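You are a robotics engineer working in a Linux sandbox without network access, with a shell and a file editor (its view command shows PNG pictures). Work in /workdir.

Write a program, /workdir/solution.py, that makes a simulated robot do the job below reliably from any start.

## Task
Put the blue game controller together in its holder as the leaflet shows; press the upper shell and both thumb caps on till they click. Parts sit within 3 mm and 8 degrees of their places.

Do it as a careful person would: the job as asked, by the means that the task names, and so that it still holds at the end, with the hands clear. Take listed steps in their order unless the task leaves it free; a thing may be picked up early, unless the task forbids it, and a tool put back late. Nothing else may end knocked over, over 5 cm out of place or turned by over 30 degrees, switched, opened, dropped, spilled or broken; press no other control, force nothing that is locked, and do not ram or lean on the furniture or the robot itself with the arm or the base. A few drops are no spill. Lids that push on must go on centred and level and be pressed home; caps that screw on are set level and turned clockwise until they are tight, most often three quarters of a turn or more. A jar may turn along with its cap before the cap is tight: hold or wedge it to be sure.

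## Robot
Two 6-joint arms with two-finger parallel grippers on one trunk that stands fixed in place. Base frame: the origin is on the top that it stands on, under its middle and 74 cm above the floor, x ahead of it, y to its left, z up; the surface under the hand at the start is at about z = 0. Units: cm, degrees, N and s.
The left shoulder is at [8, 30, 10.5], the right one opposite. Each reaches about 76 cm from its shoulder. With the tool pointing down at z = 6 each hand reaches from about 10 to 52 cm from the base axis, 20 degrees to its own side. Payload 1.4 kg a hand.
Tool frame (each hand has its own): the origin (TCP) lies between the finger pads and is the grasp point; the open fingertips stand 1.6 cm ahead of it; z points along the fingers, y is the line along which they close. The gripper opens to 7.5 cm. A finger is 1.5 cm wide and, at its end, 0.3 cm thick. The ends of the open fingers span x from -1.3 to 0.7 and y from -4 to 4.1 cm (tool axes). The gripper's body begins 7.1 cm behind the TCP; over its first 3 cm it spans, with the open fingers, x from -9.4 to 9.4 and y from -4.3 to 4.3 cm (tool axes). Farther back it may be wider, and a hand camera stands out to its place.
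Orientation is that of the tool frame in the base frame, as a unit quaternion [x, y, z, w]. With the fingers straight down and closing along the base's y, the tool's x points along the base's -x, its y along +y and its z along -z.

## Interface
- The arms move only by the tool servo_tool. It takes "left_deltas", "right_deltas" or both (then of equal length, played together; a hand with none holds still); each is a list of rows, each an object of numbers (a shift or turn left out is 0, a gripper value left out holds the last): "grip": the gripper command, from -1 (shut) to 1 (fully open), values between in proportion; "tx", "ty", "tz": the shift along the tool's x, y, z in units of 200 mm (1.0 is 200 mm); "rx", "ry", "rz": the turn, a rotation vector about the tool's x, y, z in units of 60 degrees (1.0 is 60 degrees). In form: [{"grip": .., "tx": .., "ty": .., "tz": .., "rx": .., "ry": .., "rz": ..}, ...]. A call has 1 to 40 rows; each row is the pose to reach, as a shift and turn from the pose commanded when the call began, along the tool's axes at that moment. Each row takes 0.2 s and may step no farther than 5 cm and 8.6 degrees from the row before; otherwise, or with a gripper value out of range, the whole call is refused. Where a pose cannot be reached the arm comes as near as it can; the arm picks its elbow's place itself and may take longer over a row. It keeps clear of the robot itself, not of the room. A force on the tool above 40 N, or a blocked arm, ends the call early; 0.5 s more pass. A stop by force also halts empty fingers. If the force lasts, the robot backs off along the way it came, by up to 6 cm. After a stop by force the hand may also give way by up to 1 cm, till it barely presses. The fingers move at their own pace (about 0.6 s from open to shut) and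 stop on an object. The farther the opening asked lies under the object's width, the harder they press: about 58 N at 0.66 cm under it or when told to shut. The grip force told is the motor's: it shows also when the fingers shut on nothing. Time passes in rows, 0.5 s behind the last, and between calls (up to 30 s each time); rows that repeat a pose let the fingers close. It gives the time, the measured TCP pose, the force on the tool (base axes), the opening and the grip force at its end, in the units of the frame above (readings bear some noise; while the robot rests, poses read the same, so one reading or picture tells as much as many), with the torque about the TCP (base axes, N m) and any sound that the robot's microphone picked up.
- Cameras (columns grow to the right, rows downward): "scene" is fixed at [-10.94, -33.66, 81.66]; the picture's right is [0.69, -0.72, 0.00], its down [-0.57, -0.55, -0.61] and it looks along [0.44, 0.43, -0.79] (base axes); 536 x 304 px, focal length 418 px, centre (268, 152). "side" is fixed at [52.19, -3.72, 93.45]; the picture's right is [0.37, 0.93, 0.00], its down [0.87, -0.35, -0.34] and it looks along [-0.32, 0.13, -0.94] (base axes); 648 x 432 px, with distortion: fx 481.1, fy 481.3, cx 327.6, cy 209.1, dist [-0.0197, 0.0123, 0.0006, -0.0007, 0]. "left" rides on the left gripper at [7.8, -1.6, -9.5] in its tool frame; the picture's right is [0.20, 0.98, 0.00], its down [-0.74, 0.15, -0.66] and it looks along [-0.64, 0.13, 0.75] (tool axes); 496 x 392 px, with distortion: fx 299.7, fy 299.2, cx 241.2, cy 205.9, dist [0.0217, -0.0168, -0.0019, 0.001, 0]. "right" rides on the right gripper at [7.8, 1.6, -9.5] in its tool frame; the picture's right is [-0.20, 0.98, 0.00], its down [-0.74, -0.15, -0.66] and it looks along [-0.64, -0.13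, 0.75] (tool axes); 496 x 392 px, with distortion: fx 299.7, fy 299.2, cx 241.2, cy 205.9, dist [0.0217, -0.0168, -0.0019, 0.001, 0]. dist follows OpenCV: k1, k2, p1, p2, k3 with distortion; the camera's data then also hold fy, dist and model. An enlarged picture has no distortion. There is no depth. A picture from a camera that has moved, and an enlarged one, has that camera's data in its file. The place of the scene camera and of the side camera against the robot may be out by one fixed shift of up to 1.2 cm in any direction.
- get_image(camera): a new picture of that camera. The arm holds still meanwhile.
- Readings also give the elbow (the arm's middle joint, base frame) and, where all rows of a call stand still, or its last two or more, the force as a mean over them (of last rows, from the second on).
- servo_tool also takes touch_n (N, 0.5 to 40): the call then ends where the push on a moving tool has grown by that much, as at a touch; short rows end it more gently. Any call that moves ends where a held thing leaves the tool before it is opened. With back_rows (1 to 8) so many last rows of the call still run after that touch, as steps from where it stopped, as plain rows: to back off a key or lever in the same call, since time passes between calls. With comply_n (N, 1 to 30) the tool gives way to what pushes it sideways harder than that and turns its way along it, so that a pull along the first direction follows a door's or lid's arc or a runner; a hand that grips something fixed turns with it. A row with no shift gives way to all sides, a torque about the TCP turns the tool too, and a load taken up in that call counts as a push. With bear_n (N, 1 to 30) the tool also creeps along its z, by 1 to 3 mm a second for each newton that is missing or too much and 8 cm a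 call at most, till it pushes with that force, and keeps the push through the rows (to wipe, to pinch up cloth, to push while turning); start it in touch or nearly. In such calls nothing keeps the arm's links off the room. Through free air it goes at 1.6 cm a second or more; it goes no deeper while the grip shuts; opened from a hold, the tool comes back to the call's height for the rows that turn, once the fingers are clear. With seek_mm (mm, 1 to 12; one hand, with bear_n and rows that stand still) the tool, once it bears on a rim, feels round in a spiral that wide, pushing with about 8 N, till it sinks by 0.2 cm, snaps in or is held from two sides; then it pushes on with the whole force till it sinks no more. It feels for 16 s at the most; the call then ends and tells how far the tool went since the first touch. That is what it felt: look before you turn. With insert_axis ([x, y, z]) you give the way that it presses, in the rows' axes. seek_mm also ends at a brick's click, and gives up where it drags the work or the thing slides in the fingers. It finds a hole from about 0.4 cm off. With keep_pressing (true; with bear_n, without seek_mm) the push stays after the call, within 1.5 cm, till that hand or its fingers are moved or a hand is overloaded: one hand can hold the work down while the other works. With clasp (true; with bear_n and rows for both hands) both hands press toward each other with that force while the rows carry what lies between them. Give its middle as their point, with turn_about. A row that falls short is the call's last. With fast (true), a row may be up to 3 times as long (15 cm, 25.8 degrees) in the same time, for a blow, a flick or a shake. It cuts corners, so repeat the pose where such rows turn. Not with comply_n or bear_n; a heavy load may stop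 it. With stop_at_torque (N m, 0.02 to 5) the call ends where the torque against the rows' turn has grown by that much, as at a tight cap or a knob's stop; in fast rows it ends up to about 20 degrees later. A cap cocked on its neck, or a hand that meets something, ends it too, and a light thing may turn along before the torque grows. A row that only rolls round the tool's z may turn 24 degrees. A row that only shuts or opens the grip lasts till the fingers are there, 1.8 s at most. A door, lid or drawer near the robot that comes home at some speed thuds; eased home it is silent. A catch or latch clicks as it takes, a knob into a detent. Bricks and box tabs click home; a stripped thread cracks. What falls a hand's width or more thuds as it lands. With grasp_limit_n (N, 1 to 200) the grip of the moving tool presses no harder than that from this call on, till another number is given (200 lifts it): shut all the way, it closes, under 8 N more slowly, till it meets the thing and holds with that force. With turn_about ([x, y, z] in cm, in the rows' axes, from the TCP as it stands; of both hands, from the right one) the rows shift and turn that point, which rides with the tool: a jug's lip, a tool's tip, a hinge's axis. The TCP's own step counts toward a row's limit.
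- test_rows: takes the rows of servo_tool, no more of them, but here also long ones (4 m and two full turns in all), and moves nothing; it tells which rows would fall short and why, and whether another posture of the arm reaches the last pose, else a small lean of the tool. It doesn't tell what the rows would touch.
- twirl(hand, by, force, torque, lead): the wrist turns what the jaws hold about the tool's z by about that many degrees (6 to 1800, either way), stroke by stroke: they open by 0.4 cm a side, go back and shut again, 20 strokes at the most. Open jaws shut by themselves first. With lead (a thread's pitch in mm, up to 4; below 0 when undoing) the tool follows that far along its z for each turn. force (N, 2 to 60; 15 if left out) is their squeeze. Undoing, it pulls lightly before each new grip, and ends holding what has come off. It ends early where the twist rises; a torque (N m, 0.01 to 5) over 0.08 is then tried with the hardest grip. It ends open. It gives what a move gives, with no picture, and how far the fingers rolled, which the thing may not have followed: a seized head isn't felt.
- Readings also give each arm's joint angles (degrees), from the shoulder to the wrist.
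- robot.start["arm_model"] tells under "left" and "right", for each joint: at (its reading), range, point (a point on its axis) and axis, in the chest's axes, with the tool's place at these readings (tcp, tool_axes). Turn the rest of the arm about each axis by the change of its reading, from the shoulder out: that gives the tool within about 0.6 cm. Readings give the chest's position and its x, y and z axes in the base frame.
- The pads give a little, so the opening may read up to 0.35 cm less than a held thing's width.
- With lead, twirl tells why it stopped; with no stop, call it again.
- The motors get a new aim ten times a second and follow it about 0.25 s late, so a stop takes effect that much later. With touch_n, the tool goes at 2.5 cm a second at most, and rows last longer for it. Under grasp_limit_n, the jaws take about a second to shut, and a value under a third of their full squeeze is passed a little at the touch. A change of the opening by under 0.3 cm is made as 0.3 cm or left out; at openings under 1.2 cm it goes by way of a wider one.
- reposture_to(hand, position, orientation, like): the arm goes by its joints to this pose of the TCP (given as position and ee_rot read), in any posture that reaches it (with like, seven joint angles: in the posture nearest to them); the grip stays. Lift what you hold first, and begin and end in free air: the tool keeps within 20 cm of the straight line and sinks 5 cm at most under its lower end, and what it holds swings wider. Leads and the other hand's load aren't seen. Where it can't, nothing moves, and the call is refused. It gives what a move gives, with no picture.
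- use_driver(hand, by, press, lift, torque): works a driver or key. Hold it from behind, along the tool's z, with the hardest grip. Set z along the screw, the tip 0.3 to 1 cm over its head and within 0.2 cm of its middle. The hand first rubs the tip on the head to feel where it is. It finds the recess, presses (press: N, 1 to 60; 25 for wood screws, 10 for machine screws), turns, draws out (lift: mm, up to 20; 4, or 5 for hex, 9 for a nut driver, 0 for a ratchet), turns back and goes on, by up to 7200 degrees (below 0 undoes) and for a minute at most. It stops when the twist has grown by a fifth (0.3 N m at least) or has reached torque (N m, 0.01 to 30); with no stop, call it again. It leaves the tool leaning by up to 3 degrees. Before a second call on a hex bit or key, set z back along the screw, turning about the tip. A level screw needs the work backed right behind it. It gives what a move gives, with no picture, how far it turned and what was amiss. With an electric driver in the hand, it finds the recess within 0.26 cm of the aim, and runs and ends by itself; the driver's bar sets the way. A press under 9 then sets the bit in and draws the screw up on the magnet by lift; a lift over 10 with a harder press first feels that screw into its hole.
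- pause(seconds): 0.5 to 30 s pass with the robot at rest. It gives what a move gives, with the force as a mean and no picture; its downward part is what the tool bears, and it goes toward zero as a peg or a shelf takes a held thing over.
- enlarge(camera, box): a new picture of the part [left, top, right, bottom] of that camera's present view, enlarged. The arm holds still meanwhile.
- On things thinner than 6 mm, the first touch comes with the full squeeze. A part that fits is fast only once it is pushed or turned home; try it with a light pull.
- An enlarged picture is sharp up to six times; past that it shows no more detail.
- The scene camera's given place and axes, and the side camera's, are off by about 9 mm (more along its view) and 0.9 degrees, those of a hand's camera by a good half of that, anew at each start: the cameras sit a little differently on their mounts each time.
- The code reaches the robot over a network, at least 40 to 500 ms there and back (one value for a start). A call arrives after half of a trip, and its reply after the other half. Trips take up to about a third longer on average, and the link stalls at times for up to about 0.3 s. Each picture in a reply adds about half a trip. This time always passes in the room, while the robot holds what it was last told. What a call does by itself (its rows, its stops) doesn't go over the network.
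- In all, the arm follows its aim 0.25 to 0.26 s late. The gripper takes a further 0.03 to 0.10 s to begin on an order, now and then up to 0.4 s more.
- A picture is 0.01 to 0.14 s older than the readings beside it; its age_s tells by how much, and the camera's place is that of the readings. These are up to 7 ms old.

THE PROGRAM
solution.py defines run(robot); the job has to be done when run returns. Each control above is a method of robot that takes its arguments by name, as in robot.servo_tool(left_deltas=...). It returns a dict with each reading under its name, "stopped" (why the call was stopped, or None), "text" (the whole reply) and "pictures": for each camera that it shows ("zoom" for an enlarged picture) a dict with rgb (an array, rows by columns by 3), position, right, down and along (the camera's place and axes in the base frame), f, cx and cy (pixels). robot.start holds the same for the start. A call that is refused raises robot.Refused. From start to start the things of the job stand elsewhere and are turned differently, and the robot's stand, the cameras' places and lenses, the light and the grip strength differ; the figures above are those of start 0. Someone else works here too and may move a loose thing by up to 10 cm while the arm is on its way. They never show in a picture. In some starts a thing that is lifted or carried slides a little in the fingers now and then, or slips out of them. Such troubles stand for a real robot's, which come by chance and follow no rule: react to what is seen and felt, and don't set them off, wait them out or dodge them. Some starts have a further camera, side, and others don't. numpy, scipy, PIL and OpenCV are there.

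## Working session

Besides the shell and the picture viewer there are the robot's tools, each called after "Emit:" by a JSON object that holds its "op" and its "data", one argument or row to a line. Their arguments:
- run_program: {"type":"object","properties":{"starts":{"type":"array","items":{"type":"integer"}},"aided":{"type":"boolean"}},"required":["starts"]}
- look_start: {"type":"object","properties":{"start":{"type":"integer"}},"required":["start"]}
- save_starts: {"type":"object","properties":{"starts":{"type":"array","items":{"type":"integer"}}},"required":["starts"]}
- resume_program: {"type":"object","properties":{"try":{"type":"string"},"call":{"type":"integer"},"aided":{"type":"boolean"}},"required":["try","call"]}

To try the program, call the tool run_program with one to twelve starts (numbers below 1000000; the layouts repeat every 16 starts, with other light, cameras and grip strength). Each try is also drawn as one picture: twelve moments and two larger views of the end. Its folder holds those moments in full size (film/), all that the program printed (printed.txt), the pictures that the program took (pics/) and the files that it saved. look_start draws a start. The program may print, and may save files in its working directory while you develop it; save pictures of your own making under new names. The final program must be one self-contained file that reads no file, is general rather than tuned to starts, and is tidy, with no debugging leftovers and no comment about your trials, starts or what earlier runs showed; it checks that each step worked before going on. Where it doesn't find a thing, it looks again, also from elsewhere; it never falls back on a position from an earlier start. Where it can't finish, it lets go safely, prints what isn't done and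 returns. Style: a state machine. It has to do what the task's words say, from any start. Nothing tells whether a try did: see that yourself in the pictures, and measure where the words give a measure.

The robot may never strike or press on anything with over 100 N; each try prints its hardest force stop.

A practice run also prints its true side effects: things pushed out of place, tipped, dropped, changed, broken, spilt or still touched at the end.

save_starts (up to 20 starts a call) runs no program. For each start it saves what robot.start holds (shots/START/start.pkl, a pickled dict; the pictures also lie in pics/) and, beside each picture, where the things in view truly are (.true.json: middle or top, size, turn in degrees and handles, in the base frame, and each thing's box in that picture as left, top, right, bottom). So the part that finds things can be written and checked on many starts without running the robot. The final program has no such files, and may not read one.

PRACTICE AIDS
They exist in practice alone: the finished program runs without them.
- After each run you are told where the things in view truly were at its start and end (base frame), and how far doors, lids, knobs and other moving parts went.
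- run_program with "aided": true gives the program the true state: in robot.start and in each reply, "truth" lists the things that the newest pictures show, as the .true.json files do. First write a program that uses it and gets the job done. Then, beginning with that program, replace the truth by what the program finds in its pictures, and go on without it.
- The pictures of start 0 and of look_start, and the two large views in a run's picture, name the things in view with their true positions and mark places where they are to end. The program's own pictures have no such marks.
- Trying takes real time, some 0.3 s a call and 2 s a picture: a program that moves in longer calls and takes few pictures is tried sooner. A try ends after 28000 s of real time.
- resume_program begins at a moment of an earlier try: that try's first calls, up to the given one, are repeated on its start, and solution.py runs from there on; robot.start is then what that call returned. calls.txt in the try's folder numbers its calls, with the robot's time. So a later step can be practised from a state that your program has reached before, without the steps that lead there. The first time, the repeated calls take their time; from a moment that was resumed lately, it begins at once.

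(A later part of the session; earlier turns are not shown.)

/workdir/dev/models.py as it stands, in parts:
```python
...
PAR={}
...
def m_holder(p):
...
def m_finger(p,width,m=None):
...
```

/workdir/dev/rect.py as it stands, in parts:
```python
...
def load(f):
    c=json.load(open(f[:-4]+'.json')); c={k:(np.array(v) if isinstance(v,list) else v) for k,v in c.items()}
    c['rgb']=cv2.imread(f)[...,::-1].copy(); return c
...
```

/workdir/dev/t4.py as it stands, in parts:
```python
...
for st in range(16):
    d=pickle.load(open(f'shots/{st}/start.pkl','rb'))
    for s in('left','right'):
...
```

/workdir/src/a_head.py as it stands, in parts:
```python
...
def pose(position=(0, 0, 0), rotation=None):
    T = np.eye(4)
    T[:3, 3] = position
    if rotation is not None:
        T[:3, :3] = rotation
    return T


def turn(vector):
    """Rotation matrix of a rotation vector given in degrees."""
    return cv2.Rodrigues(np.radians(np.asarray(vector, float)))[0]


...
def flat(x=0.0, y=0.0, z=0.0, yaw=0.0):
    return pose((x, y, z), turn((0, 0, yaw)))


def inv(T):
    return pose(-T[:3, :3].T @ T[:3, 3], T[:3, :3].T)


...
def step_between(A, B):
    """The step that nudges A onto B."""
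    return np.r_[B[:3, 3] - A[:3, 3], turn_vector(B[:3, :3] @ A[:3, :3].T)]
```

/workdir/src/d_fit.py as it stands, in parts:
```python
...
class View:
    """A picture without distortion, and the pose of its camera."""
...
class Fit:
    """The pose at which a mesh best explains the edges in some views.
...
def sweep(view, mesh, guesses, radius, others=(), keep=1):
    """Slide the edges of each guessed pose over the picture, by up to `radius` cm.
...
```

View /workdir/start0/pics/000_side.png

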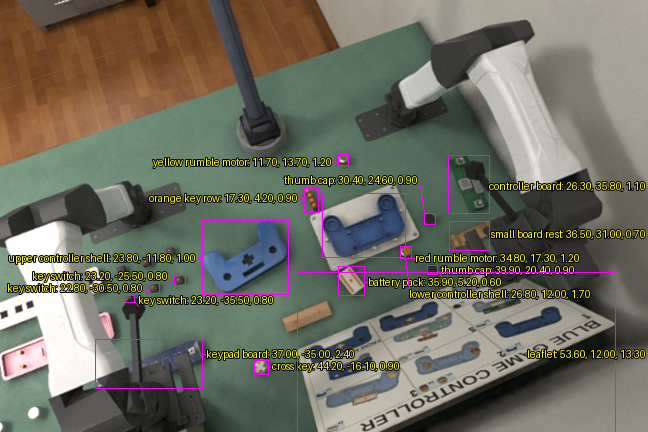

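```bash
cd /workdir; cat solution.py; cat > dev/t5.py <<'EOF'
exec(open('/workdir/dev/lib.py').read())
P=PAR['finger']
def toolof(r,s): return pose(r[s+'_position'],Rotation.from_quat(r[s+'_ee_rot']).as_matrix())
def tv(pic,tool):
    v=View(pic); v.pose=inv(tool)@v.pose; return v
def init(v,w):
    m=m_finger(P,w); best=None
    W=pose((0,0,20),turn((180,0,0))); v.pose=W@v.pose
    c=sweep(v,m,[pose(v.pose[:3,2]*d)@W for d in np.arange(-1.2,1.3,0.3)],1.2,keep=3)
    F=max((Fit([v],m,T,[.5,.5,.5,.4,.4,.4],reach=6) for s,T in c),key=lambda f:f.score)
    return F,inv(F.pose)@v.pose
hm=m_holder(PAR['holder'])
for st in (15,6):
    log=pickle.load(open(f'runs/007_start{st}/log.pkl','rb'))
    for l in log:
        r=l['read']; tool=toolof(r,'left')
        if l['name']=='fing':
            F,mount=init(tv(l['pic'],tool),r['left_width']); print('mount',F.score,F.doubt,mount[:3,3]); continue
        v=View(l['pic'],tool@mount); H=flat(l['H'][0],l['H'][1],0,-90)
        fm=[(m_finger(P,r['left_width']),tool)]
        if l['name']=='start':
            c=sweep(v,hm,[H@flat(yaw=a) for a in (-4,0,4)],3,fm,keep=1); G=c[0][1]
        F=Fit([v],hm,G,[1,1,1,4,4,4],fm,reach=12); F=Fit([v],hm,F.pose,[1,1,1,4,4,4],fm,reach=4); G=F.pose
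        true=H@inv(F.pose)@tool
        print(l['name'],l.get('d'),'%.2f'%F.score,step_between(tool,true),'| q',np.array(r['left_joint angles']),'f',r['left_ft_force'])
EOF
python3 dev/t5.py
```

```text
import numpy as np, cv2, pickle, time
from scipy.spatial.transform import Rotation as Rot
def down(yaw, tilt=0.0):
    R=Rot.from_euler('z',yaw,degrees=True).as_matrix()@np.diag([-1.,1,-1])
    return R@Rot.from_euler('y',tilt,degrees=True).as_matrix()
class Arm:
    def __init__(s,robot,side):
        s.robot=robot; s.side=side; s.r=robot.start; s.log=[]
    @property
    def p(s): return np.array(s.r[s.side+'_position'],float)
    @property
    def R(s): return Rot.from_quat(s.r[s.side+'_ee_rot']).as_matrix()
    def rows(s,dp,dR,n=None,grip=None,hold=0):
        t=s.R.T@dp; w=s.R.T@dR
        if n is None: n=max(1,int(np.ceil(max(np.linalg.norm(t)/3,np.degrees(np.linalg.norm(w))/7))))
        rows=[]
        for k in list(range(1,n+1))+[n]*hold:
            a=k/n
            row=dict(zip(('tx','ty','tz','rx','ry','rz'),map(float,np.r_[a*t/20,a*np.degrees(w)/60])))
            if grip is not None: row['grip']=grip
            rows.append(row)
        return rows
    def delta(s,dp,dR=np.zeros(3),n=None,grip=None,hold=0,**kw):
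        s.r=s.robot.servo_tool(**{s.side+'_deltas':s.rows(np.array(dp,float),np.array(dR,float),n,grip,hold)},**kw)
        return s.r
    def goto(s,p,R,it=2,grip=None):
        for i in range(it):
            s.delta(np.array(p)-s.p,Rot.from_matrix(R@s.R.T).as_rotvec(),grip=grip)
            if s.r['stopped']: print(s.r['stopped'])
class Kin:
    def __init__(s,robot,side):
        m=robot.start['arm_model'][side]; c=np.array(robot.start['chest position'])
        s.idx=[0,1,3,4,5,6]
        s.at=np.array(m['at'])[s.idx]; s.rng=np.array(m['range'])[s.idx]
        s.pt=np.array(m['point'])[s.idx]+c; s.ax=np.array(m['axis'])[s.idx]; s.ax/=np.linalg.norm(s.ax,axis=1)[:,None]
        s.tcp=np.array(m['tcp'])+c; s.R0=Rot.from_matrix(np.array(m['tool_axes']).T).as_matrix()
    def fk(s,q):
        R=np.eye(3); t=np.zeros(3); P=[];A=[]
        for i in range(6):
            P.append(R@s.pt[i]+t); A.append(R@s.ax[i])
            Ri=cv2.Rodrigues(s.ax[i]*np.radians(q[i]-s.at[i]))[0]
            t=R@(s.pt[i]-Ri@s.pt[i])+t; R=R@Ri
        return R@s.tcp+t,R@s.R0,np.array(P),np.array(A)
    def ik(s,p,R,q=None,m=2):
        q=np.array([0,25,76,80,90,0.]) if q is None else np.array(q,float)
        for it in range(40):
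            pp,RR,P,A=s.fk(q)
            e=np.r_[p-pp,20*cv2.Rodrigues(R@RR.T)[0].ravel()]
            if np.linalg.norm(e)<0.02: break
            J=np.vstack([np.cross(A,pp-P).T,20*A.T])
            dq=np.degrees(np.linalg.solve(J.T@J+1*np.eye(6),J.T@e))
            dq*=min(1,25/np.abs(dq).max())
            q=np.clip(q+dq,s.rng[:,0]+m,s.rng[:,1]-m)
        return q,np.linalg.norm(e)
def zoom_at(robot,arm,X,size,pic):
    d=np.array(X)-pic['position']; z=d@pic['along']
    u=pic['cx']+pic['f']*(d@pic['right'])/z; v=pic['cy']+pic['f']*(d@pic['down'])/z
    h=max(33,pic['f']*size/z/2); w=h*496/392
    u=np.clip(u,w,496-w); v=np.clip(v,h,392-h)
    return robot.enlarge(camera=arm.side,box=[float(max(0,u-w)),float(max(0,v-h)),float(min(496,u+w)),float(min(392,v+h))])
def run(robot):
    log=[]; rng=np.random.default_rng(0)
    L=Arm(robot,'left')
    X=[t for t in robot.start['truth'] if t['name']=='small board rest'][0]['centre']
    H=np.array([X[0]-9.7,X[1]-19,0])
    def rec(name,d=None):
        log.append(dict(name=name,d=d,H=H,side='left',read={k:v for k,v in L.r.items() if k not in('pictures','text','truth')},pic=robot.get_image(camera='left')['pictures']['left']))
    L.goto([24,20,9],down(-20),2); rec('fing')
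    for yaw in (0,-90):
        L.goto(H+[0,0,9],down(yaw),1)
        L.goto(H+[0,0,6],down(yaw),2); rec('start')
        for d in [(0,0,-.3)]*3+[(0.1,0,0)]*4+[(-0.1,0,0)]*4+[(0,0.15,0)]*4+[(0,-0.15,0)]*6+[(0,1,0),(0,-1,0),(1,0,0),(-1,0,0),(0,0,1),(0,0,-1),(0,0,-.3)]:
            L.delta(d); rec('move',d)
    pickle.dump(log,open('log.pkl','wb'))
mount 0.7124643671014882 [0.01 0.01 0.02 0.11 0.13 0.18] [ 7.61 -2.26 -9.39]
start None 0.75 [ 0.47  0.62  0.07  4.23  1.59 -0.27] | q [27.1 28.8  0.  83.7 67.9 90.1 26.9] f [-2.0, 1.0, -0.4]
move (0, 0, -0.3) 0.76 [ 0.46  0.65  0.07  4.29  1.71 -0.27] | q [27.1 28.9  0.  83.7 67.5 90.1 26.9] f [-1.2, 0.4, 0.6]
move (0, 0, -0.3) 0.76 [ 0.43  0.65  0.08  4.27  1.68 -0.26] | q [27.1 29.1  0.  84.  67.  90.1 26.9] f [-0.3, 0.3, 0.4]
move (0, 0, -0.3) 0.76 [ 0.43  0.63  0.07  4.28  1.71 -0.31] | q [27.1 29.2  0.  84.8 66.2 90.1 26.9] f [0.1, -0.3, 1.0]
move (0.1, 0, 0) 0.75 [ 0.46  0.58  0.07  4.28  1.68 -0.34] | q [27.  29.5  0.  84.7 66.3 90.1 26.8] f [0.0, 0.6, -0.8]
move (0.1, 0, 0) 0.76 [ 0.44  0.58  0.09  4.24  1.61 -0.33] | q [27.  29.8  0.  84.3 66.3 90.1 26.8] f [-0.9, 0.8, 0.9]
move (0.1, 0, 0) 0.75 [ 0.42  0.55  0.07  4.2   1.66 -0.35] | q [26.9 30.   0.  84.  66.3 90.1 26.8] f [-3.0, 0.6, -0.7]
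move (0.1, 0, 0) 0.76 [ 0.42  0.57  0.07  4.17  1.59 -0.35] | q [26.9 30.3  0.  83.5 66.4 90.1 26.7] f [-2.1, 0.7, -0.7]
move (-0.1, 0, 0) 0.76 [ 0.41  0.59  0.05  4.21  1.69 -0.35] | q [26.9 30.3  0.  83.5 66.5 90.1 26.7] f [0.0, -0.6, 0.7]
move (-0.1, 0, 0) 0.76 [ 0.43  0.6   0.04  4.24  1.74 -0.37] | q [26.9 30.2  0.  83.9 66.4 90.1 26.7] f [0.6, -0.6, -0.1]
move (-0.1, 0, 0) 0.75 [ 0.42  0.59  0.05  4.28  1.72 -0.37] | q [26.9 30.1  0.  84.2 66.4 90.1 26.7] f [1.0, -1.4, 0.1]
move (-0.1, 0, 0) 0.75 [ 0.46  0.62  0.04  4.3   1.78 -0.38] | q [27.  29.9  0.  84.6 66.2 90.1 26.7] f [2.3, -0.7, 0.2]
move (0, 0.15, 0) 0.75 [ 0.44  0.57  0.06  4.32  1.82 -0.4 ] | q [26.7 29.8  0.  84.9 66.1 90.1 26.5] f [2.0, -0.7, -0.2]
move (0, 0.15, 0) 0.75 [ 0.44  0.55  0.03  4.29  1.79 -0.38] | q [26.6 29.6  0.  85.  66.1 90.1 26.4] f [1.8, -0.8, 0.3]
move (0, 0.15, 0) 0.75 [ 0.4   0.57  0.05  4.3   1.79 -0.36] | q [26.5 29.5  0.  85.2 66.  90.1 26.4] f [0.5, -2.7, 0.6]
move (0, 0.15, 0) 0.75 [ 0.4   0.55  0.04  4.28  1.81 -0.44] | q [26.3 29.4  0.  85.4 65.9 90.1 26.2] f [3.5, -3.2, 1.4]
move (0, -0.15, 0) 0.75 [ 0.47  0.6   0.03  4.28  1.69 -0.33] | q [26.5 29.5  0.  85.4 65.9 90.1 26.3] f [0.4, -0.1, 0.0]
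move (0, -0.15, 0) 0.76 [ 0.51  0.69  0.07  4.19  1.73 -0.2 ] | q [26.6 29.5  0.  85.  66.1 90.1 26.3] f [-2.2, 0.8, -0.7]
move (0, -0.15, 0) 0.75 [ 0.53  0.74  0.06  4.19  1.7  -0.1 ] | q [26.7 29.5  0.  85.  66.1 90.  26.5] f [-1.5, 0.4, -0.5]
move (0, -0.15, 0) 0.76 [ 0.54  0.72  0.05  4.23  1.66 -0.13] | q [26.9 29.5  0.  84.8 66.1 90.  26.6] f [-2.1, 0.7, -0.6]
move (0, -0.15, 0) 0.76 [ 0.54  0.75  0.07  4.16  1.66 -0.13] | q [27.  29.6  0.  84.6 66.1 90.  26.7] f [-4.8, 3.1, -1.3]
move (0, -0.15, 0) 0.75 [ 0.52  0.72  0.04  4.27  1.61 -0.18] | q [27.3 29.5  0.  84.5 66.2 90.  26.9] f [-2.5, 0.9, -0.1]
move (0, 1, 0) 0.75 [ 0.41  0.54  0.06  4.34  1.85 -0.4 ] | q [26.3 29.2  0.  85.8 65.8 90.  26. ] f [2.3, -2.1, 0.9]
move (0, -1, 0) 0.76 [ 0.51  0.76  0.06  4.26  1.68 -0.08] | q [27.3 29.4  0.  84.8 66.  90.  27. ] f [3.0, -1.8, 0.6]
move (1, 0, 0) 0.75 [ 0.46  0.53  0.11  4.15  1.48 -0.31] | q [26.9 31.2  0.  82.2 66.9 90.  26.7] f [-6.5, 2.6, -1.0]
move (-1, 0, 0) 0.75 [ 0.51  0.72  0.01  4.26  1.77 -0.16] | q [27.3 30.   0.  84.6 66.2 90.  27. ] f [3.2, -0.2, -0.1]
move (0, 0, 1) 0.76 [ 0.52  0.73  0.04  4.21  1.71 -0.16] | q [27.3 29.4  0.  83.2 68.2 90.  27. ] f [2.8, -1.2, -1.3]
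move (0, 0, -1) 0.76 [ 0.43  0.73  0.02  4.37  1.78 -0.18] | q [27.3 29.5  0.  84.2 66.5 90.  27. ] f [2.4, -2.1, 1.0]
move (0, 0, -0.3) 0.76 [ 0.47  0.71  0.05  4.28  1.7  -0.17] | q [27.3 29.6  0.  84.6 65.9 90.  27. ] f [0.0, 0.1, 1.6]
start None 0.70 [ 0.55  0.76  0.2   4.46  1.08 -0.26] | q [ 36.3  25.    0.   88.6  66.4  90.  -53.8] f [-1.0, -0.1, -0.8]
move (0, 0, -0.3) 0.70 [ 0.5   0.72  0.22  4.46  1.16 -0.3 ] | q [ 36.2  25.    0.   88.8  65.8  90.  -53.9] f [0.7, -0.4, 0.8]
move (0, 0, -0.3) 0.70 [ 0.51  0.71  0.23  4.44  1.14 -0.37] | q [ 36.2  25.2   0.   89.3  65.3  90.  -54. ] f [-2.2, 1.5, -0.9]
move (0, 0, -0.3) 0.70 [ 0.54  0.73  0.21  4.49  1.01 -0.37] | q [ 36.2  25.3   0.   89.8  64.5  90.  -53.9] f [0.3, 0.2, 0.5]
move (0.1, 0, 0) 0.69 [ 0.51  0.69  0.21  4.5   1.06 -0.49] | q [ 36.1  25.5   0.   89.9  64.4  90.  -54.1] f [-1.2, 0.6, 1.4]
move (0.1, 0, 0) 0.70 [ 0.54  0.67  0.2   4.47  1.05 -0.47] | q [ 36.2  25.7   0.   89.4  64.7  90.  -54.1] f [-1.1, 2.0, -0.7]
move (0.1, 0, 0) 0.69 [ 0.54  0.69  0.23  4.41  1.   -0.49] | q [ 36.1  25.9   0.   89.3  64.7  90.  -54.2] f [-5.0, 3.1, -0.3]
move (0.1, 0, 0) 0.69 [ 0.55  0.64  0.26  4.38  0.99 -0.46] | q [ 35.9  26.    0.   89.2  64.7  90.  -54.3] f [-1.9, 0.0, -1.0]
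move (-0.1, 0, 0) 0.69 [ 0.51  0.74  0.17  4.46  1.19 -0.3 ] | q [ 36.   26.    0.   89.2  64.5  90.  -54.3] f [2.5, -0.8, 0.3]
move (-0.1, 0, 0) 0.69 [ 0.52  0.75  0.18  4.44  1.22 -0.3 ] | q [ 36.   26.    0.   89.5  64.4  90.  -54.3] f [2.0, -0.9, 0.3]
move (-0.1, 0, 0) 0.69 [ 0.55  0.79  0.19  4.47  1.11 -0.32] | q [ 36.   25.8   0.   89.8  64.4  90.  -54.3] f [1.6, -1.9, 0.4]
move (-0.1, 0, 0) 0.69 [ 0.56  0.81  0.19  4.47  1.08 -0.23] | q [ 36.1  25.7   0.   90.1  64.2  90.  -54.3] f [2.1, -0.7, 0.4]
move (0, 0.15, 0) 0.69 [ 0.53  0.73  0.19  4.49  1.12 -0.34] | q [ 36.   25.5   0.   90.4  64.1  90.  -54.3] f [1.5, -0.9, 0.4]
move (0, 0.15, 0) 0.68 [ 0.49  0.68  0.17  4.48  1.26 -0.4 ] | q [ 35.8  25.3   0.   90.7  64.   90.  -54.5] f [3.1, -3.3, 1.7]
move (0, 0.15, 0) 0.68 [ 0.54  0.71  0.2   4.41  1.17 -0.39] | q [ 35.8  25.1   0.   90.8  64.   90.  -54.5] f [-2.5, 0.5, -0.6]
move (0, 0.15, 0) 0.68 [ 0.46  0.69  0.14  4.51  1.13 -0.37] | q [ 35.5  24.8   0.   91.   64.   90.  -54.7] f [4.5, -3.9, 0.4]
move (0, -0.15, 0) 0.69 [ 0.53  0.75  0.18  4.43  1.21 -0.34] | q [ 35.6  24.8   0.   91.1  64.   90.  -54.7] f [0.5, 0.2, -0.8]
move (0, -0.15, 0) 0.69 [ 0.57  0.79  0.2   4.42  1.05 -0.19] | q [ 35.7  24.8   0.   91.1  64.   90.  -54.6] f [0.1, 0.5, -0.2]
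move (0, -0.15, 0) 0.69 [ 0.61  0.83  0.21  4.37  1.07 -0.15] | q [ 35.8  24.9   0.   90.7  64.1  90.  -54.5] f [-0.7, 1.8, 0.2]
move (0, -0.15, 0) 0.69 [ 0.6   0.82  0.2   4.37  1.09 -0.18] | q [ 35.9  25.    0.   90.5  64.   90.  -54.4] f [-1.8, 1.5, -0.2]
move (0, -0.15, 0) 0.69 [ 0.6   0.81  0.19  4.42  1.08 -0.22] | q [ 36.2  25.3   0.   90.2  64.1  90.  -54.2] f [-1.3, 1.3, 0.5]
move (0, -0.15, 0) 0.69 [ 0.6   0.86  0.22  4.41  1.1  -0.24] | q [ 36.3  25.5   0.   89.8  64.2  90.  -54.1] f [-3.6, 3.5, 0.0]
move (0, 1, 0) 0.69 [ 0.49  0.65  0.16  4.51  1.03 -0.44] | q [ 35.4  24.8   0.   91.5  63.8  90.  -54.9] f [3.7, -3.8, -1.6]
move (0, -1, 0) 0.69 [ 0.6   0.82  0.2   4.4   1.05 -0.2 ] | q [ 36.3  25.4   0.   89.9  64.1  90.  -54. ] f [-0.6, 1.3, -0.1]
move (1, 0, 0) 0.68 [ 0.52  0.66  0.2   4.36  1.1  -0.39] | q [ 35.7  27.2   0.   87.4  64.9  90.  -54.7] f [-1.9, 1.4, -0.5]
move (-1, 0, 0) 0.68 [ 0.59  0.85  0.18  4.58  1.06 -0.22] | q [ 36.3  26.1   0.   89.9  64.1  90.  -54.1] f [4.0, -1.4, 0.0]
move (0, 0, 1) 0.71 [ 0.61  0.79  0.16  4.42  1.08 -0.27] | q [ 36.2  25.7   0.   88.3  66.2  90.  -54.1] f [-0.8, 1.8, -2.0]
move (0, 0, -1) 0.69 [ 0.57  0.83  0.22  4.5   1.04 -0.26] | q [ 36.4  25.7   0.   89.9  64.1  90.  -53.9] f [-1.4, 1.5, 0.4]
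move (0, 0, -0.3) 0.70 [ 0.6   0.87  0.2   4.41  1.04 -0.16] | q [ 36.6  25.7   0.   90.2  63.7  90.  -53.8] f [-0.9, 0.8, -1.7]
mount 0.6325254710026939 [0.01 0.01 0.02 0.1  0.15 0.19] [ 8.99 -1.78 -9.89]
start None 0.66 [ 0.28 -0.29  0.12  1.25 -2.71  2.74] | q [27.3 28.3  0.  84.1 67.4 90.2 27.1] f [-2.4, 1.7, 0.2]
move (0, 0, -0.3) 0.66 [ 0.27 -0.36  0.14  1.3  -2.81  2.62] | q [27.2 28.4  0.  84.1 67.3 90.2 27.1] f [0.0, -1.0, 0.1]
move (0, 0, -0.3) 0.65 [ 0.27 -0.37  0.13  1.22 -2.87  2.62] | q [27.2 28.4  0.  84.8 66.7 90.2 27.1] f [-0.5, -0.4, 0.9]
move (0, 0, -0.3) 0.64 [ 0.24 -0.4   0.1   1.29 -2.75  2.5 ] | q [27.1 28.6  0.  85.6 65.7 90.2 27.1] f [-4.0, 1.2, -0.2]
move (0.1, 0, 0) 0.64 [ 0.23 -0.4   0.14  1.21 -2.93  2.48] | q [27.1 29.   0.  85.3 65.8 90.2 27.1] f [-3.0, 1.5, 0.1]
move (0.1, 0, 0) 0.64 [ 0.24 -0.42  0.14  1.22 -2.94  2.49] | q [27.1 29.2  0.  85.1 65.8 90.2 27.1] f [-2.0, 0.4, 0.2]
move (0.1, 0, 0) 0.65 [ 0.24 -0.4   0.15  1.2  -2.95  2.49] | q [27.1 29.4  0.  84.9 65.8 90.2 27.1] f [-0.6, 1.7, -0.6]
move (0.1, 0, 0) 0.65 [ 0.23 -0.4   0.12  1.29 -2.9   2.45] | q [27.1 29.6  0.  84.4 66.  90.2 27.1] f [-1.8, 0.6, -0.3]
move (-0.1, 0, 0) 0.66 [ 0.21 -0.42  0.12  1.29 -2.91  2.52] | q [27.  29.5  0.  84.5 66.  90.2 27. ] f [-0.1, 0.3, 0.0]
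move (-0.1, 0, 0) 0.65 [ 0.23 -0.4   0.14  1.32 -2.9   2.5 ] | q [27.1 29.5  0.  84.8 65.9 90.2 27. ] f [0.5, 0.3, 1.0]
move (-0.1, 0, 0) 0.65 [ 0.24 -0.38  0.13  1.27 -2.89  2.5 ] | q [27.1 29.5  0.  85.1 65.8 90.2 27. ] f [1.5, 0.0, -0.1]
move (-0.1, 0, 0) 0.65 [ 0.26 -0.39  0.1   1.31 -2.79  2.49] | q [27.1 29.4  0.  85.3 65.8 90.2 27. ] f [2.5, -0.7, 0.1]
move (0, 0.15, 0) 0.64 [ 0.24 -0.42  0.11  1.23 -2.86  2.44] | q [27.  29.2  0.  85.6 65.6 90.2 26.9] f [1.0, -0.2, 0.2]
move (0, 0.15, 0) 0.65 [ 0.25 -0.38  0.08  1.22 -2.83  2.57] | q [26.9 28.9  0.  86.  65.5 90.2 26.6] f [4.9, -2.2, 0.6]
move (0, 0.15, 0) 0.65 [ 0.25 -0.45  0.11  1.23 -2.87  2.48] | q [26.7 28.8  0.  86.1 65.5 90.2 26.5] f [0.8, -0.5, -0.3]
move (0, 0.15, 0) 0.65 [ 0.23 -0.42  0.12  1.34 -2.73  2.37] | q [26.5 28.6  0.  86.4 65.4 90.2 26.3] f [1.8, -1.4, -0.1]
move (0, -0.15, 0) 0.65 [ 0.27 -0.37  0.13  1.21 -2.86  2.5 ] | q [26.6 28.7  0.  86.4 65.5 90.2 26.4] f [-0.8, 0.5, -0.4]
move (0, -0.15, 0) 0.65 [ 0.29 -0.34  0.13  1.31 -2.88  2.53] | q [26.7 28.7  0.  86.4 65.4 90.2 26.4] f [1.1, 0.3, 0.7]
move (0, -0.15, 0) 0.65 [ 0.29 -0.3   0.13  1.22 -2.98  2.68] | q [26.8 28.7  0.  86.2 65.4 90.2 26.6] f [-1.9, 1.1, -0.3]
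move (0, -0.15, 0) 0.65 [ 0.31 -0.29  0.13  1.24 -2.89  2.69] | q [27.1 28.7  0.  85.8 65.6 90.2 26.9] f [-1.6, 0.8, -0.5]
move (0, -0.15, 0) 0.65 [ 0.32 -0.29  0.13  1.24 -2.89  2.73] | q [27.2 28.7  0.  85.7 65.6 90.2 27. ] f [-1.8, 1.4, -1.0]
move (0, -0.15, 0) 0.64 [ 0.31 -0.31  0.15  1.25 -2.87  2.74] | q [27.3 28.8  0.  85.7 65.6 90.2 27.2] f [-1.5, 1.3, 0.6]
move (0, 1, 0) 0.65 [ 0.21 -0.46  0.11  1.24 -2.83  2.38] | q [26.5 28.6  0.  86.5 65.4 90.2 26.3] f [2.3, -1.4, 0.0]
move (0, -1, 0) 0.65 [ 0.33 -0.32  0.15  1.28 -2.9   2.68] | q [27.4 28.7  0.  85.5 65.8 90.2 27.3] f [-0.9, 0.1, 0.9]
move (1, 0, 0) 0.67 [ 0.21 -0.49  0.11  1.24 -2.96  2.44] | q [27.  30.9  0.  82.5 66.7 90.2 26.8] f [-3.5, 1.7, -1.1]
move (-1, 0, 0) 0.63 [ 0.31 -0.28  0.11  1.4  -2.79  2.67] | q [27.3 29.5  0.  85.4 65.7 90.2 27.2] f [3.1, -1.4, 0.2]
move (0, 0, 1) 0.66 [ 0.27 -0.4   0.08  1.31 -2.85  2.55] | q [27.1 29.   0.  84.3 67.5 90.2 27.1] f [-1.9, 0.8, -1.7]
move (0, 0, -1) 0.65 [ 0.22 -0.26 -0.02  1.38 -2.71  2.69] | q [27.3 29.   0.  85.1 65.9 90.1 27.2] f [4.0, -2.0, 1.5]
move (0, 0, -0.3) 0.65 [ 0.32 -0.29  0.11  1.3  -2.84  2.69] | q [27.3 29.   0.  85.7 65.2 90.1 27.2] f [3.2, -1.2, 1.3]
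start None 0.65 [-0.01 -0.34  0.38  0.94 -3.16  2.67] | q [ 36.1  25.1   0.   88.7  66.5  90.2 -54.1] f [-1.4, 1.4, 0.0]
move (0, 0, -0.3) 0.65 [-0.01 -0.32  0.39  0.83 -3.12  2.73] | q [ 36.2  25.3   0.   88.7  66.1  90.2 -54.1] f [-1.4, 0.8, 1.4]
move (0, 0, -0.3) 0.65 [-0.05 -0.32  0.35  0.93 -3.05  2.67] | q [ 36.2  25.4   0.   89.2  65.4  90.2 -54.1] f [2.9, -2.9, 1.3]
move (0, 0, -0.3) 0.65 [-0.   -0.31  0.39  0.82 -3.18  2.7 ] | q [ 36.3  25.5   0.   89.6  64.9  90.2 -54.1] f [0.0, 0.4, 1.2]
move (0.1, 0, 0) 0.64 [-0.   -0.35  0.36  0.79 -3.17  2.62] | q [ 36.3  25.7   0.   89.5  64.8  90.2 -54.1] f [-1.0, 0.1, -0.2]
move (0.1, 0, 0) 0.65 [-0.02 -0.38  0.38  0.82 -3.11  2.52] | q [ 36.2  25.9   0.   89.3  65.   90.2 -54.2] f [-0.8, 1.4, -0.7]
move (0.1, 0, 0) 0.64 [-0.04 -0.41  0.38  0.95 -3.16  2.54] | q [ 36.1  26.    0.   89.3  64.9  90.2 -54.2] f [-0.5, 0.0, -0.3]
move (0.1, 0, 0) 0.66 [-0.02 -0.46  0.45  0.8  -3.2   2.43] | q [ 36.1  26.3   0.   88.9  65.   90.2 -54.2] f [-1.0, 0.8, -0.4]
move (-0.1, 0, 0) 0.65 [-0.05 -0.41  0.37  0.83 -3.11  2.52] | q [ 36.1  26.3   0.   88.9  65.   90.2 -54.2] f [-0.2, -1.3, 0.2]
move (-0.1, 0, 0) 0.65 [-0.03 -0.37  0.39  0.84 -3.09  2.51] | q [ 36.2  26.3   0.   89.1  65.   90.2 -54.2] f [0.3, -0.5, 0.8]
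move (-0.1, 0, 0) 0.64 [-0.   -0.33  0.37  0.95 -3.12  2.58] | q [ 36.3  26.2   0.   89.8  64.6  90.2 -54.2] f [3.0, -2.6, 0.8]
move (-0.1, 0, 0) 0.65 [ 0.01 -0.33  0.38  0.89 -3.19  2.64] | q [ 36.3  26.1   0.   89.8  64.6  90.2 -54.1] f [2.5, -1.1, 1.1]
move (0, 0.15, 0) 0.64 [-0.03 -0.39  0.38  0.87 -3.09  2.54] | q [ 36.2  25.9   0.   89.9  64.6  90.2 -54.2] f [0.9, -1.1, 0.9]
move (0, 0.15, 0) 0.64 [-0.08 -0.46  0.35  0.92 -3.16  2.42] | q [ 36.   25.7   0.   90.2  64.6  90.2 -54.4] f [3.2, -2.5, 0.5]
move (0, 0.15, 0) 0.64 [-0.08 -0.48  0.38  0.87 -3.07  2.35] | q [ 35.9  25.5   0.   90.3  64.6  90.2 -54.5] f [0.5, -0.5, 0.3]
move (0, 0.15, 0) 0.64 [-0.09 -0.47  0.38  0.94 -3.18  2.37] | q [ 35.7  25.5   0.   90.5  64.5  90.3 -54.7] f [0.4, -1.1, -0.3]
move (0, -0.15, 0) 0.64 [-0.06 -0.42  0.38  0.94 -3.17  2.45] | q [ 35.8  25.5   0.   90.5  64.6  90.3 -54.7] f [0.2, 0.1, -0.7]
move (0, -0.15, 0) 0.64 [ 0.02 -0.32  0.37  0.91 -3.18  2.58] | q [ 36.   25.5   0.   90.4  64.6  90.2 -54.5] f [0.5, -0.8, -0.9]
move (0, -0.15, 0) 0.64 [ 0.02 -0.33  0.37  0.85 -3.11  2.65] | q [ 36.   25.5   0.   90.2  64.6  90.2 -54.4] f [-1.0, 1.1, -0.1]
move (0, -0.15, 0) 0.64 [ 0.01 -0.33  0.36  0.82 -3.15  2.66] | q [ 36.3  25.7   0.   89.9  64.7  90.2 -54.2] f [-0.8, 0.3, -0.5]
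move (0, -0.15, 0) 0.64 [ 0.02 -0.3   0.4   0.82 -3.16  2.67] | q [ 36.4  25.8   0.   89.7  64.8  90.2 -54. ] f [0.0, 0.6, 0.9]
move (0, -0.15, 0) 0.65 [ 0.01 -0.32  0.37  0.8  -3.16  2.67] | q [ 36.4  25.8   0.   89.6  64.8  90.2 -54. ] f [-1.0, 0.4, 0.2]
move (0, 1, 0) 0.63 [-0.09 -0.46  0.34  0.94 -2.98  2.37] | q [ 35.6  25.2   0.   90.9  64.5  90.3 -54.9] f [4.4, -3.7, 0.4]
move (0, -1, 0) 0.64 [ 0.03 -0.31  0.38  0.78 -3.25  2.65] | q [ 36.6  25.8   0.   89.4  64.9  90.2 -53.8] f [-1.4, 0.9, -1.4]
move (1, 0, 0) 0.67 [-0.12 -0.5   0.38  0.81 -3.16  2.34] | q [ 36.1  27.8   0.   86.7  65.6  90.3 -54.5] f [-5.6, 3.2, -2.6]
move (-1, 0, 0) 0.64 [ 0.02 -0.35  0.34  0.91 -3.14  2.64] | q [ 36.5  26.8   0.   88.8  65.1  90.2 -53.8] f [3.7, -1.8, -0.1]
move (0, 0, 1) 0.65 [ 0.01 -0.34  0.34  0.91 -3.14  2.59] | q [ 36.6  26.3   0.   87.5  66.9  90.2 -53.8] f [0.8, 0.1, 0.3]
move (0, 0, -1) 0.64 [-0.02 -0.36  0.36  0.84 -3.14  2.53] | q [ 36.6  26.3   0.   88.8  65.1  90.2 -53.8] f [2.0, -1.1, 1.3]
move (0, 0, -0.3) 0.64 [-0.   -0.32  0.4   0.8  -3.16  2.53] | q [ 36.6  26.3   0.   89.4  64.4  90.2 -53.8] f [-0.7, 1.0, 0.8]
```

```bash
cd /workdir
df -h /workdir | tail -1; cat dev/t3.py | head -60; python3 - <<'EOF'
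import pickle
for r in ('004_start0','006_start13'):
    log=pickle.load(open(f'/workdir/runs/{r}/log.pkl','rb'))
    print(len(log),log[0].keys() if isinstance(log[0],dict) else type(log[0]))
    print([l.get('name') for l in log][:60])
d=pickle.load(open('/workdir/shots/0/start.pkl','rb'))
print(d['arm_model']['left'])
import json
for t in json.load(open('/workdir/shots/0/pics/000_side.true.json')) if False else []: print(t)
EOF
ls shots/0 shots/0/pics; ls runs/007_start6 runs/007_start6/pics | head -20
```

```text
/dev/vda        252G  2.1G   80G   3% /
exec(open('/workdir/dev/lib.py').read())
TR={t['name']:t for t in json.load(open('shots/0/pics/000_side.true.json'))['things']}
N={'board':'controller board','red':'red rumble motor','yellow':'yellow rumble motor','battery':'battery pack','keys':'orange key row','cross':'cross key','cap':'thumb cap','upper':'upper controller shell'}
FIX={'board':['L','t','hx','hy','hr'],'red':['r','top'],'yellow':['r','top'],'battery':['L'],'keys':['L'],'cross':['top','fr','plug'],'cap':['r','top'],'upper':['grow']}
logs={r:pickle.load(open(f'runs/{r}/log.pkl','rb')) for r in ('004_start0','006_start13','006_start14','006_start6')}
ims=[]; OBS={}
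for n in sys.argv[1:]:
    full=N[n]; build=globals()['m_'+n]; P=PAR[n]; m=build(P); obs=[]
    for r,log in logs.items():
      for i,l in enumerate(log):
        if l['name']!=full: continue
        t=l.get('truth',TR[full])
        if n=='cap' and 'truth' not in l: t=dict(centre=[30.4,24.6] if np.hypot(*(np.array(l['read']['left_position'][:2])-(30.4,24.6)))<5 else [39.9,20.4],yaw=0)
        v=View(l['zoom']); T0=flat(*t['centre'][:2],0,t['yaw'])
        s,T=sweep(v,m,[T0@flat(yaw=a) for a in (-3,0,3)],2.0)[0]
        sl=[1,1,1,3,3,3 if n not in('red','yellow','cap') else 0.01]
        F=Fit([v],m,T,sl,reach=12)
        F=Fit([v],m,F.pose,sl,reach=5)
        if F.score<0.3: print('drop',r,i,round(F.score,2)); continue
        obs.append(dict(views=[v],pose=F.pose,prior=T0,slack=sl,r=r,i=i))
    print(n,len(obs))
    calib(build,P,[k for k in P if k not in FIX[n]],obs,sched=(5,4,4,3,3,2,1.5,1.2,1,1),verbose=False)
    m=build(P); savepar(n)
    sc=[Fit(o['views'],m,o['pose'],o['slack'],reach=2).score for o in obs]; print(np.array(sc))
    for r in logs:
        d=np.array([step_between(o['prior'],o['pose']) for o in obs if o['r']==r])
        if len(d): print('  ',r,len(d),d.mean(0),d.std(0))
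    pickle.dump(obs,open(f'dev/obs_{n}.pkl','wb'))
    for o in (obs[0],obs[len(obs)//2+1]): ims.append(draw(o['views'][0],m,o['pose'],scale=1))
mont(ims,'/tmp/m.png',4,0.9)
30 dict_keys(['name', 'side', 'yaw', 'tilt', 'pic', 'zoom', 'read'])
['lower controller shell', 'lower controller shell', 'lower controller shell', 'lower controller shell', 'controller board', 'controller board', 'controller board', 'controller board', 'thumb cap', 'thumb cap', 'thumb cap', 'red rumble motor', 'red rumble motor', 'red rumble motor', 'battery pack', 'battery pack', 'battery pack', 'orange key row', 'orange key row', 'orange key row', 'orange key row', 'yellow rumble motor', 'yellow rumble motor', 'yellow rumble motor', 'yellow rumble motor', 'upper controller shell', 'upper controller shell', 'upper controller shell', 'upper controller shell', 'cross key']
25 dict_keys(['name', 'truth', 'side', 'yaw', 'tilt', 'pic', 'zoom', 'read'])
['controller board', 'controller board', 'controller board', 'controller board', 'controller board', 'controller board', 'thumb cap', 'thumb cap', 'thumb cap', 'thumb cap', 'thumb cap', 'thumb cap', 'cross key', 'cross key', 'cross key', 'cross key', 'cross key', 'cross key', 'upper controller shell', 'upper controller shell', 'upper controller shell', 'upper controller shell', 'upper controller shell', 'upper controller shell', 'upper controller shell']
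{'at': [0.4, 25.71, 0.0, 75.87, 80.38, 89.8, 0.3], 'range': [[-148.0, 173.0], [-88.0, 118.0], [0.0, 0.0], [2.0, 175.0], [-88.0, 88.0], [2.0, 178.0], [-118.0, 118.0]], 'point': [[6.0, 30.0, -4.09], [8.0, 29.98, 0.0], [8.0, 29.98, 0.0], [19.45, 29.9, 23.79], [44.66, 29.73, 24.75], [48.35, 29.71, 17.22], [44.28, 29.72, 13.82]], 'axis': [[0.0, 0.0, -1.0], [0.0069, 1.0, 0.0], [0.0, 0.0, 0.0], [0.0069, 1.0, 0.0], [0.0069, 1.0, 0.0], [0.9994, -0.0069, -0.0343], [0.0343, 0.0032, 0.9994]], 'slides': [False, False, False, False, False, False, False], 'tcp': [39.44, 29.69, 0.88], 'tool_axes': [[-0.9994, 0.0017, 0.0343], [0.0016, 1.0, -0.0033], [-0.0343, -0.0032, -0.9994]]}
shots/0:
pics
start.pkl

shots/0/pics:
000_left.json
000_left.png
000_left.true.json
000_right.json
000_right.png
000_right.true.json
000_scene.json
000_scene.png
000_scene.true.json
000_side.json
000_side.png
000_side.true.json
runs/007_start6:
calls.txt
film
film.png
log.pkl
pics
printed.txt
solution.py

runs/007_start6/pics:
000_left.json
000_left.png
000_right.json
000_right.png
000_scene.json
000_scene.png
000_side.json
000_side.png
003_left.json
003_left.png
```

```bash
cd /workdir; cat > dev/t6.py <<'EOF'
exec(open('/workdir/dev/lib.py').read())
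exec(open('/workdir/dev/base0.py').read().replace('def down','def down0'))
P=PAR['finger']
def toolof(r,s): return pose(r[s+'_position'],Rotation.from_quat(r[s+'_ee_rot']).as_matrix())
def tv(pic,tool):
    v=View(pic); v.pose=inv(tool)@v.pose; return v
def init(v,w):
    m=m_finger(P,w)
    W=pose((0,0,20),turn((180,0,0))); v.pose=W@v.pose
    c=sweep(v,m,[pose(v.pose[:3,2]*d)@W for d in np.arange(-1.2,1.3,0.3)],1.2,keep=3)
    F=max((Fit([v],m,T,[.5,.5,.5,.4,.4,.4],reach=6) for s,T in c),key=lambda f:f.score)
    return F,inv(F.pose)@v.pose
TR={t['name']:t for t in json.load(open('shots/0/pics/000_side.true.json'))['things']}
N={'controller board':'board','battery pack':'battery','upper controller shell':'upper','lower controller shell':'holder','cross key':'cross','orange key row':'keys','red rumble motor':'red','yellow rumble motor':'yellow'}
out=[]
for run,st in (('004_start0',0),('006_start13',13),('006_start14',14),('006_start6',6)):
    log=pickle.load(open(f'runs/{run}/log.pkl','rb'))
    S=pickle.load(open(f'shots/{st}/start.pkl','rb'))
    class R: start=S
    mounts={}
    for s in ('left','right'):
        c=[init(tv(l['pic'],toolof(l['read'],s)),l['read'][s+'_width']) for l in [l for l in log if l['side']==s][::5][:3]]
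        if c: mounts[s]=max(c,key=lambda x:x[0].score)[1]; print(run,s,[(round(f.score,2),m[:3,3]) for f,m in c])
    for l in log:
        if l['name'] not in N: continue
        n=N[l['name']]; m=globals()['m_'+n](PAR[n]); t=l.get('truth',TR[l['name']]); s=l['side']
        tool=toolof(l['read'],s); T0=flat(*t['centre'][:2],0,t['yaw'])
        vs=[View(l[k],tool@mounts[s]) for k in ('pic','zoom')]
        sc,T=sweep(vs[1],m,[T0@flat(yaw=a) for a in (-3,0,3)],2.0)[0]
        sl=[1,1,1,3,3,3 if n not in('red','yellow') else .01]
        F=Fit(vs[1:],m,T,sl,reach=12); F=Fit(vs,m,F.pose,sl,reach=5)
        if F.score<0.35: continue
        q=np.array(l['read'][s+'_joint angles'])[[0,1,3,4,5,6]]
        e=step_between(tool,T0@inv(F.pose)@tool); A=turn((0,0,q[0]))
        print('%-8s %s %.2f'%(n,s[0],F.score),np.round(q).astype(int),A@e[:3],A@e[3:])
        out.append(dict(run=run,side=s,q=q,e=e,n=n,kin=(S['arm_model'],S['chest position'])))
pickle.dump(out,open('dev/errs.pkl','wb'))
EOF
python3 dev/t6.py
```

```text
004_start0 left [(0.76, array([ 8.52, -1.32, -9.49])), (0.8, array([ 8.52, -1.33, -9.47])), (0.7, array([ 8.52, -1.33, -9.51]))]
004_start0 right [(0.53, array([  8.14,   2.16, -10.25]))]
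holder   l 0.72 [42  8 97 75 90  1] [ 0.3  -0.67  0.03] [-0.48 -2.38 -0.38]
holder   l 0.72 [ 42 -21 125  54  90   1] [ 0.13 -0.65  0.48] [-0.13 -2.37 -0.66]
holder   l 0.72 [ 35   4 101  75  90  64] [ 0.21 -0.58  0.21] [-0.38 -2.61 -0.45]
holder   l 0.71 [ 47   3 102  75  90 -63] [ 0.34 -0.79  0.1 ] [-0.32 -2.39 -0.32]
board    l 0.72 [-16  -4 114  70  90   0] [0.04 0.27 0.09] [-1.28 -3.26 -0.15]
board    l 0.73 [-15 -34 136  56  90   1] [-0.05  0.2   0.58] [-0.85 -2.89 -0.33]
board    l 0.77 [-23 -11 118  72  90  61] [0.07 0.2  0.58] [-1.45 -3.63 -0.74]
board    l 0.66 [ -6  -9 120  69  91 -60] [-0.07  0.12  0.19] [-1.14 -3.34  0.3 ]
red      l 0.67 [24 20 90 70 90  0] [ 0.23 -0.43 -0.01] [-0.59 -1.23 -0.  ]
red      l 0.68 [16 14 98 67 90 62] [-0.04 -0.08  0.08] [-1.87 -2.01  0.  ]
red      l 0.67 [ 32  14  98  67  90 -62] [ 0.2  -0.67  0.05] [ 0.59 -1.78 -0.  ]
battery  l 0.78 [40 39 63 78 90  0] [ 0.15 -0.57 -0.1 ] [-0.47 -2.15  0.04]
battery  l 0.78 [33 31 76 73 90 64] [ 0.07 -0.65  0.16] [-0.79 -2.23 -0.11]
battery  l 0.79 [ 46  31  77  72  90 -63] [ 0.2  -0.78 -0.04] [ 0.19 -2.36  0.26]
keys     l 0.52 [ 67  13 100  66  90   0] [ 0.5  -1.   -0.06] [-0.22 -1.77 -0.25]
keys     l 0.54 [ 67 -12 127  43  90   0] [ 0.09 -0.99  0.5 ] [-0.16 -2.6  -0.7 ]
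keys     l 0.49 [ 58   7 107  65  90  61] [ 0.25 -1.06  0.1 ] [ 0.19 -2.67 -0.46]
keys     l 0.53 [ 75   7 107  65  90 -61] [ 0.66 -1.26 -0.01] [ 0.13 -1.93 -0.39]
yellow   l 0.61 [ 71 -10 124  66  90   0] [ 0.76 -1.09 -0.13] [-0.43 -1.17  3.  ]
yellow   l 0.58 [ 70 -28 134  62  89   0] [ 0.63 -1.18  0.15] [ 0.06 -0.71 -0.  ]
yellow   l 0.60 [ 57 -16 128  68  90  56] [ 0.34 -0.85  0.03] [-1.69 -1.88 -3.  ]
yellow   l 0.56 [ 84 -16 129  68  90 -56] [ 0.84 -1.37 -0.02] [ 0.12 -1.77  0.  ]
upper    r 0.77 [ 46   4 103  73  90   0] [0.23 0.07 0.02] [-0.55 -1.37 -1.54]
upper    r 0.73 [ 47 -26 130  54  90   1] [ 0.23 -0.08  0.02] [-1.07 -0.72 -1.41]
upper    r 0.74 [ 52   0 107  74  90 -53] [0.26 0.05 0.07] [-0.78 -1.63 -1.56]
upper    r 0.76 [ 40   1 106  73  90  55] [ 0.2   0.05 -0.03] [-0.43 -1.15 -1.2 ]
cross    r 0.59 [20 45 52 83 89  0] [-0.09  0.06  0.12] [-1.22  0.02 -1.43]
006_start13 left [(0.77, array([ 7.44, -1.96, -9.13])), (0.75, array([ 7.44, -1.93, -9.12])), (0.71, array([ 7.44, -1.94, -9.11]))]
board    l 0.78 [-12   9 100  71  90   0] [-0.   -0.05  0.1 ] [-1.16 -0.76 -2.1 ]
board    l 0.78 [-11 -16 126  51  90   1] [-0.13  0.02  0.12] [-0.29 -0.64 -2.07]
board    l 0.76 [ 15 -18 125  61 117  64] [-0.19 -0.35  0.16] [-0.37  0.56 -2.07]
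board    l 0.76 [-38 -21 127  61  63 -63] [-0.    0.02  0.14] [-0.72 -1.4  -1.81]
board    l 0.73 [ -6   4 106  70  90 -75] [ 0.09 -0.1   0.11] [-0.93 -0.7  -1.78]
board    l 0.79 [-17   5 104  70  90  75] [-0.18 -0.06  0.25] [-0.97 -0.57 -2.06]
cross    l 0.56 [ 37   8 107  65  90   0] [ 0.06 -0.09 -0.  ] [-0.26  0.06 -1.92]
cross    l 0.57 [ 37 -16 131  45  90   0] [-0.14 -0.02  0.11] [ 0.76 -0.13 -1.89]
cross    l 0.60 [ 60 -21 131  56 116  60] [-0.15 -0.3  -0.07] [ 0.55  0.98 -1.53]
cross    l 0.69 [ 15 -23 132  56  64 -58] [-0.03 -0.07  0.12] [ 0.31 -1.72 -1.82]
cross    l 0.56 [ 46   1 114  64  90 -72] [ 0.18 -0.2  -0.02] [ 0.38 -0.23 -1.72]
cross    l 0.64 [ 29   2 114  64  90  72] [-0.19 -0.17  0.08] [-0.47 -0.54 -2.03]
upper    l 0.72 [52 32 66 81 90  1] [ 0.34  0.06 -0.09] [ 0.18  0.42 -1.72]
upper    l 0.73 [ 52   5 106  49  90   1] [ 0.09  0.09 -0.01] [ 0.75  0.67 -1.85]
upper    l 0.73 [ 54 -25 136  30  92   2] [-0.02  0.03 -0.  ] [ 1.54  0.67 -1.67]
upper    l 0.77 [ 71   2 107  55 116  56] [-0.03 -0.01 -0.15] [ 0.25  1.6  -1.89]
upper    l 0.74 [ 33  -1 110  54  65 -54] [ 0.13 -0.17  0.09] [ 1.   -1.07 -1.78]
upper    l 0.68 [ 55  26  75  78  90 -77] [ 0.5  -0.03 -0.13] [ 0.02  1.   -1.79]
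upper    l 0.64 [49 28 72 79 90 77] [ 0.08 -0.08 -0.11] [-0.23  0.25 -2.23]
006_start14 left [(0.72, array([ 7.72, -1.59, -8.84])), (0.72, array([ 7.71, -1.55, -8.86])), (0.68, array([ 7.71, -1.58, -8.84]))]
board    l 0.68 [-1 16 91 73 90  0] [-0.01 -0.05  0.12] [-1.65 -1.84  2.92]
board    l 0.67 [ -1 -10 121  48  90   1] [-0.14 -0.07  0.32] [-2.41 -1.67  2.33]
board    l 0.71 [ 22 -12 120  57 117  60] [-0.05 -0.26  0.24] [-1.83 -2.87  2.4 ]
board    l 0.68 [-24 -15 123  57  64 -59] [-0.14  0.37  0.37] [-2.12 -0.26  2.51]
board    l 0.67 [  4  11  98  71  90 -75] [-0.33  0.11  0.19] [-1.37 -1.74  3.23]
board    l 0.72 [-6 12 96 72 90 76] [0.27 0.29 0.41] [-1.65 -1.78  3.18]
cross    l 0.55 [73 15 99 66 90  0] [-0.03 -0.63 -0.25] [-0.61 -0.6   3.31]
cross    l 0.53 [ 74  -8 124  43  90   0] [-0.25 -0.69  0.01] [-1.41 -0.68  2.52]
cross    l 0.48 [ 93 -14 126  52 115  56] [ 0.11 -0.99 -0.15] [-1.5  -1.91  2.16]
cross    l 0.56 [ 55 -16 128  52  65 -55] [-0.49 -0.36  0.18] [-0.66  0.17  2.17]
cross    l 0.55 [ 81   9 107  64  90 -72] [-0.27 -0.67 -0.26] [-0.   -0.49  3.32]
cross    l 0.46 [ 66   8 107  64  90  73] [ 0.09 -0.48 -0.07] [-0.8  -1.11  3.16]
red      l 0.68 [ 52  13 101  66  90   0] [ 0.03 -0.53 -0.12] [-0.87  0.1  -3.  ]
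red      l 0.59 [ 52 -11 126  45  90   0] [-0.13 -0.54  0.26] [-1.76  0.28  3.  ]
red      l 0.51 [ 73 -16 127  54 116  58] [-0.63 -0.4   0.34] [-2.95 -1.39 -3.  ]
red      l 0.49 [ 32 -18 129  53  64 -56] [0.17 0.26 0.6 ] [ 0.49  0.86 -3.  ]
red      l 0.59 [ 60   6 108  65  90 -72] [-0.29 -0.61 -0.16] [ 0.75 -0.48 -3.  ]
red      l 0.69 [ 44   6 109  65  90  72] [ 0.1  -0.11  0.1 ] [-2.2  -1.33  0.  ]
yellow   l 0.58 [-10   0 115  65  90   0] [0.19 0.   0.11] [-1.85 -0.06 -3.  ]
yellow   l 0.50 [ 18 -28 134  62 118  65] [-0.31 -0.19  0.51] [-3.59 -2.42 -0.  ]
yellow   l 0.50 [ -3 -42 141  51  97  12] [-0.09 -0.02  0.63] [-2.88  0.01 -0.  ]
yellow   l 0.48 [ -3 -42 141  51  97  11] [-0.24  0.32  0.48] [-3.2  -1.14 -3.  ]
yellow   l 0.58 [-19  -6 121  65  90  70] [0.35 0.46 0.22] [-3.25 -1.65 -0.  ]
yellow   l 0.56 [-9 19 92 86 90  0] [ 0.28 -0.02 -0.31] [-1.12 -1.49  0.  ]
006_start6 left [(0.66, array([ 8.98, -1.83, -9.85])), (0.66, array([ 8.97, -1.86, -9.88])), (0.67, array([ 8.97, -1.82, -9.86]))]
board    l 0.70 [ 54   4 106  70  90   0] [ 0.43 -0.55  0.07] [ 2.79 -2.28  1.86]
board    l 0.65 [ 24 -26 130  65  62 -67] [-0.14  0.08  0.2 ] [ 2.21 -1.26  2.2 ]
board    l 0.65 [ 60  -2 111  70  90 -74] [ 0.31 -0.34  0.33] [ 2.36 -1.93  2.36]
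board    l 0.67 [ 48  -1 111  70  90  74] [ 0.45 -0.35 -0.05] [ 3.22 -2.48  2.04]
cross    l 0.50 [ 70   3 113  64  90   0] [ 0.73 -0.4  -0.07] [ 2.58 -1.61  2.67]
cross    l 0.56 [ 46 -28 135  60  63 -62] [-0.01 -0.12  0.14] [ 2.29 -1.22  2.62]
cross    l 0.55 [ 80  -4 119  64  90 -71] [ 0.59 -0.47  0.19] [ 3.03 -1.8   2.61]
cross    l 0.54 [ 61  -4 120  64  90  71] [ 0.65 -0.32 -0.05] [ 2.5  -2.26  2.33]
battery  l 0.62 [ 8 19 95 67 90  0] [-0.06 -0.    0.15] [ 1.77 -2.36  2.1 ]
battery  l 0.69 [  8  -5 122  43  90   0] [-0.23  0.08  0.35] [ 0.74 -2.77  2.68]
battery  l 0.66 [  9 -36 147  31  91   1] [-0.41  0.08  0.53] [-0.31 -2.36  2.53]
battery  l 0.63 [ 27 -11 125  49 115  55] [-0.03 -0.17  0.68] [ 0.51 -3.48  1.82]
battery  l 0.69 [-10 -12 126  50  65 -54] [-0.26  0.59  0.2 ] [ 0.73 -1.12  1.52]
battery  l 0.72 [ 16  12 103  65  90 -73] [-0.15  0.16  0.46] [ 1.12 -2.23  1.82]
battery  l 0.78 [  1  11 104  64  90  73] [0.17 0.29 0.21] [ 1.51 -1.96  2.17]
```

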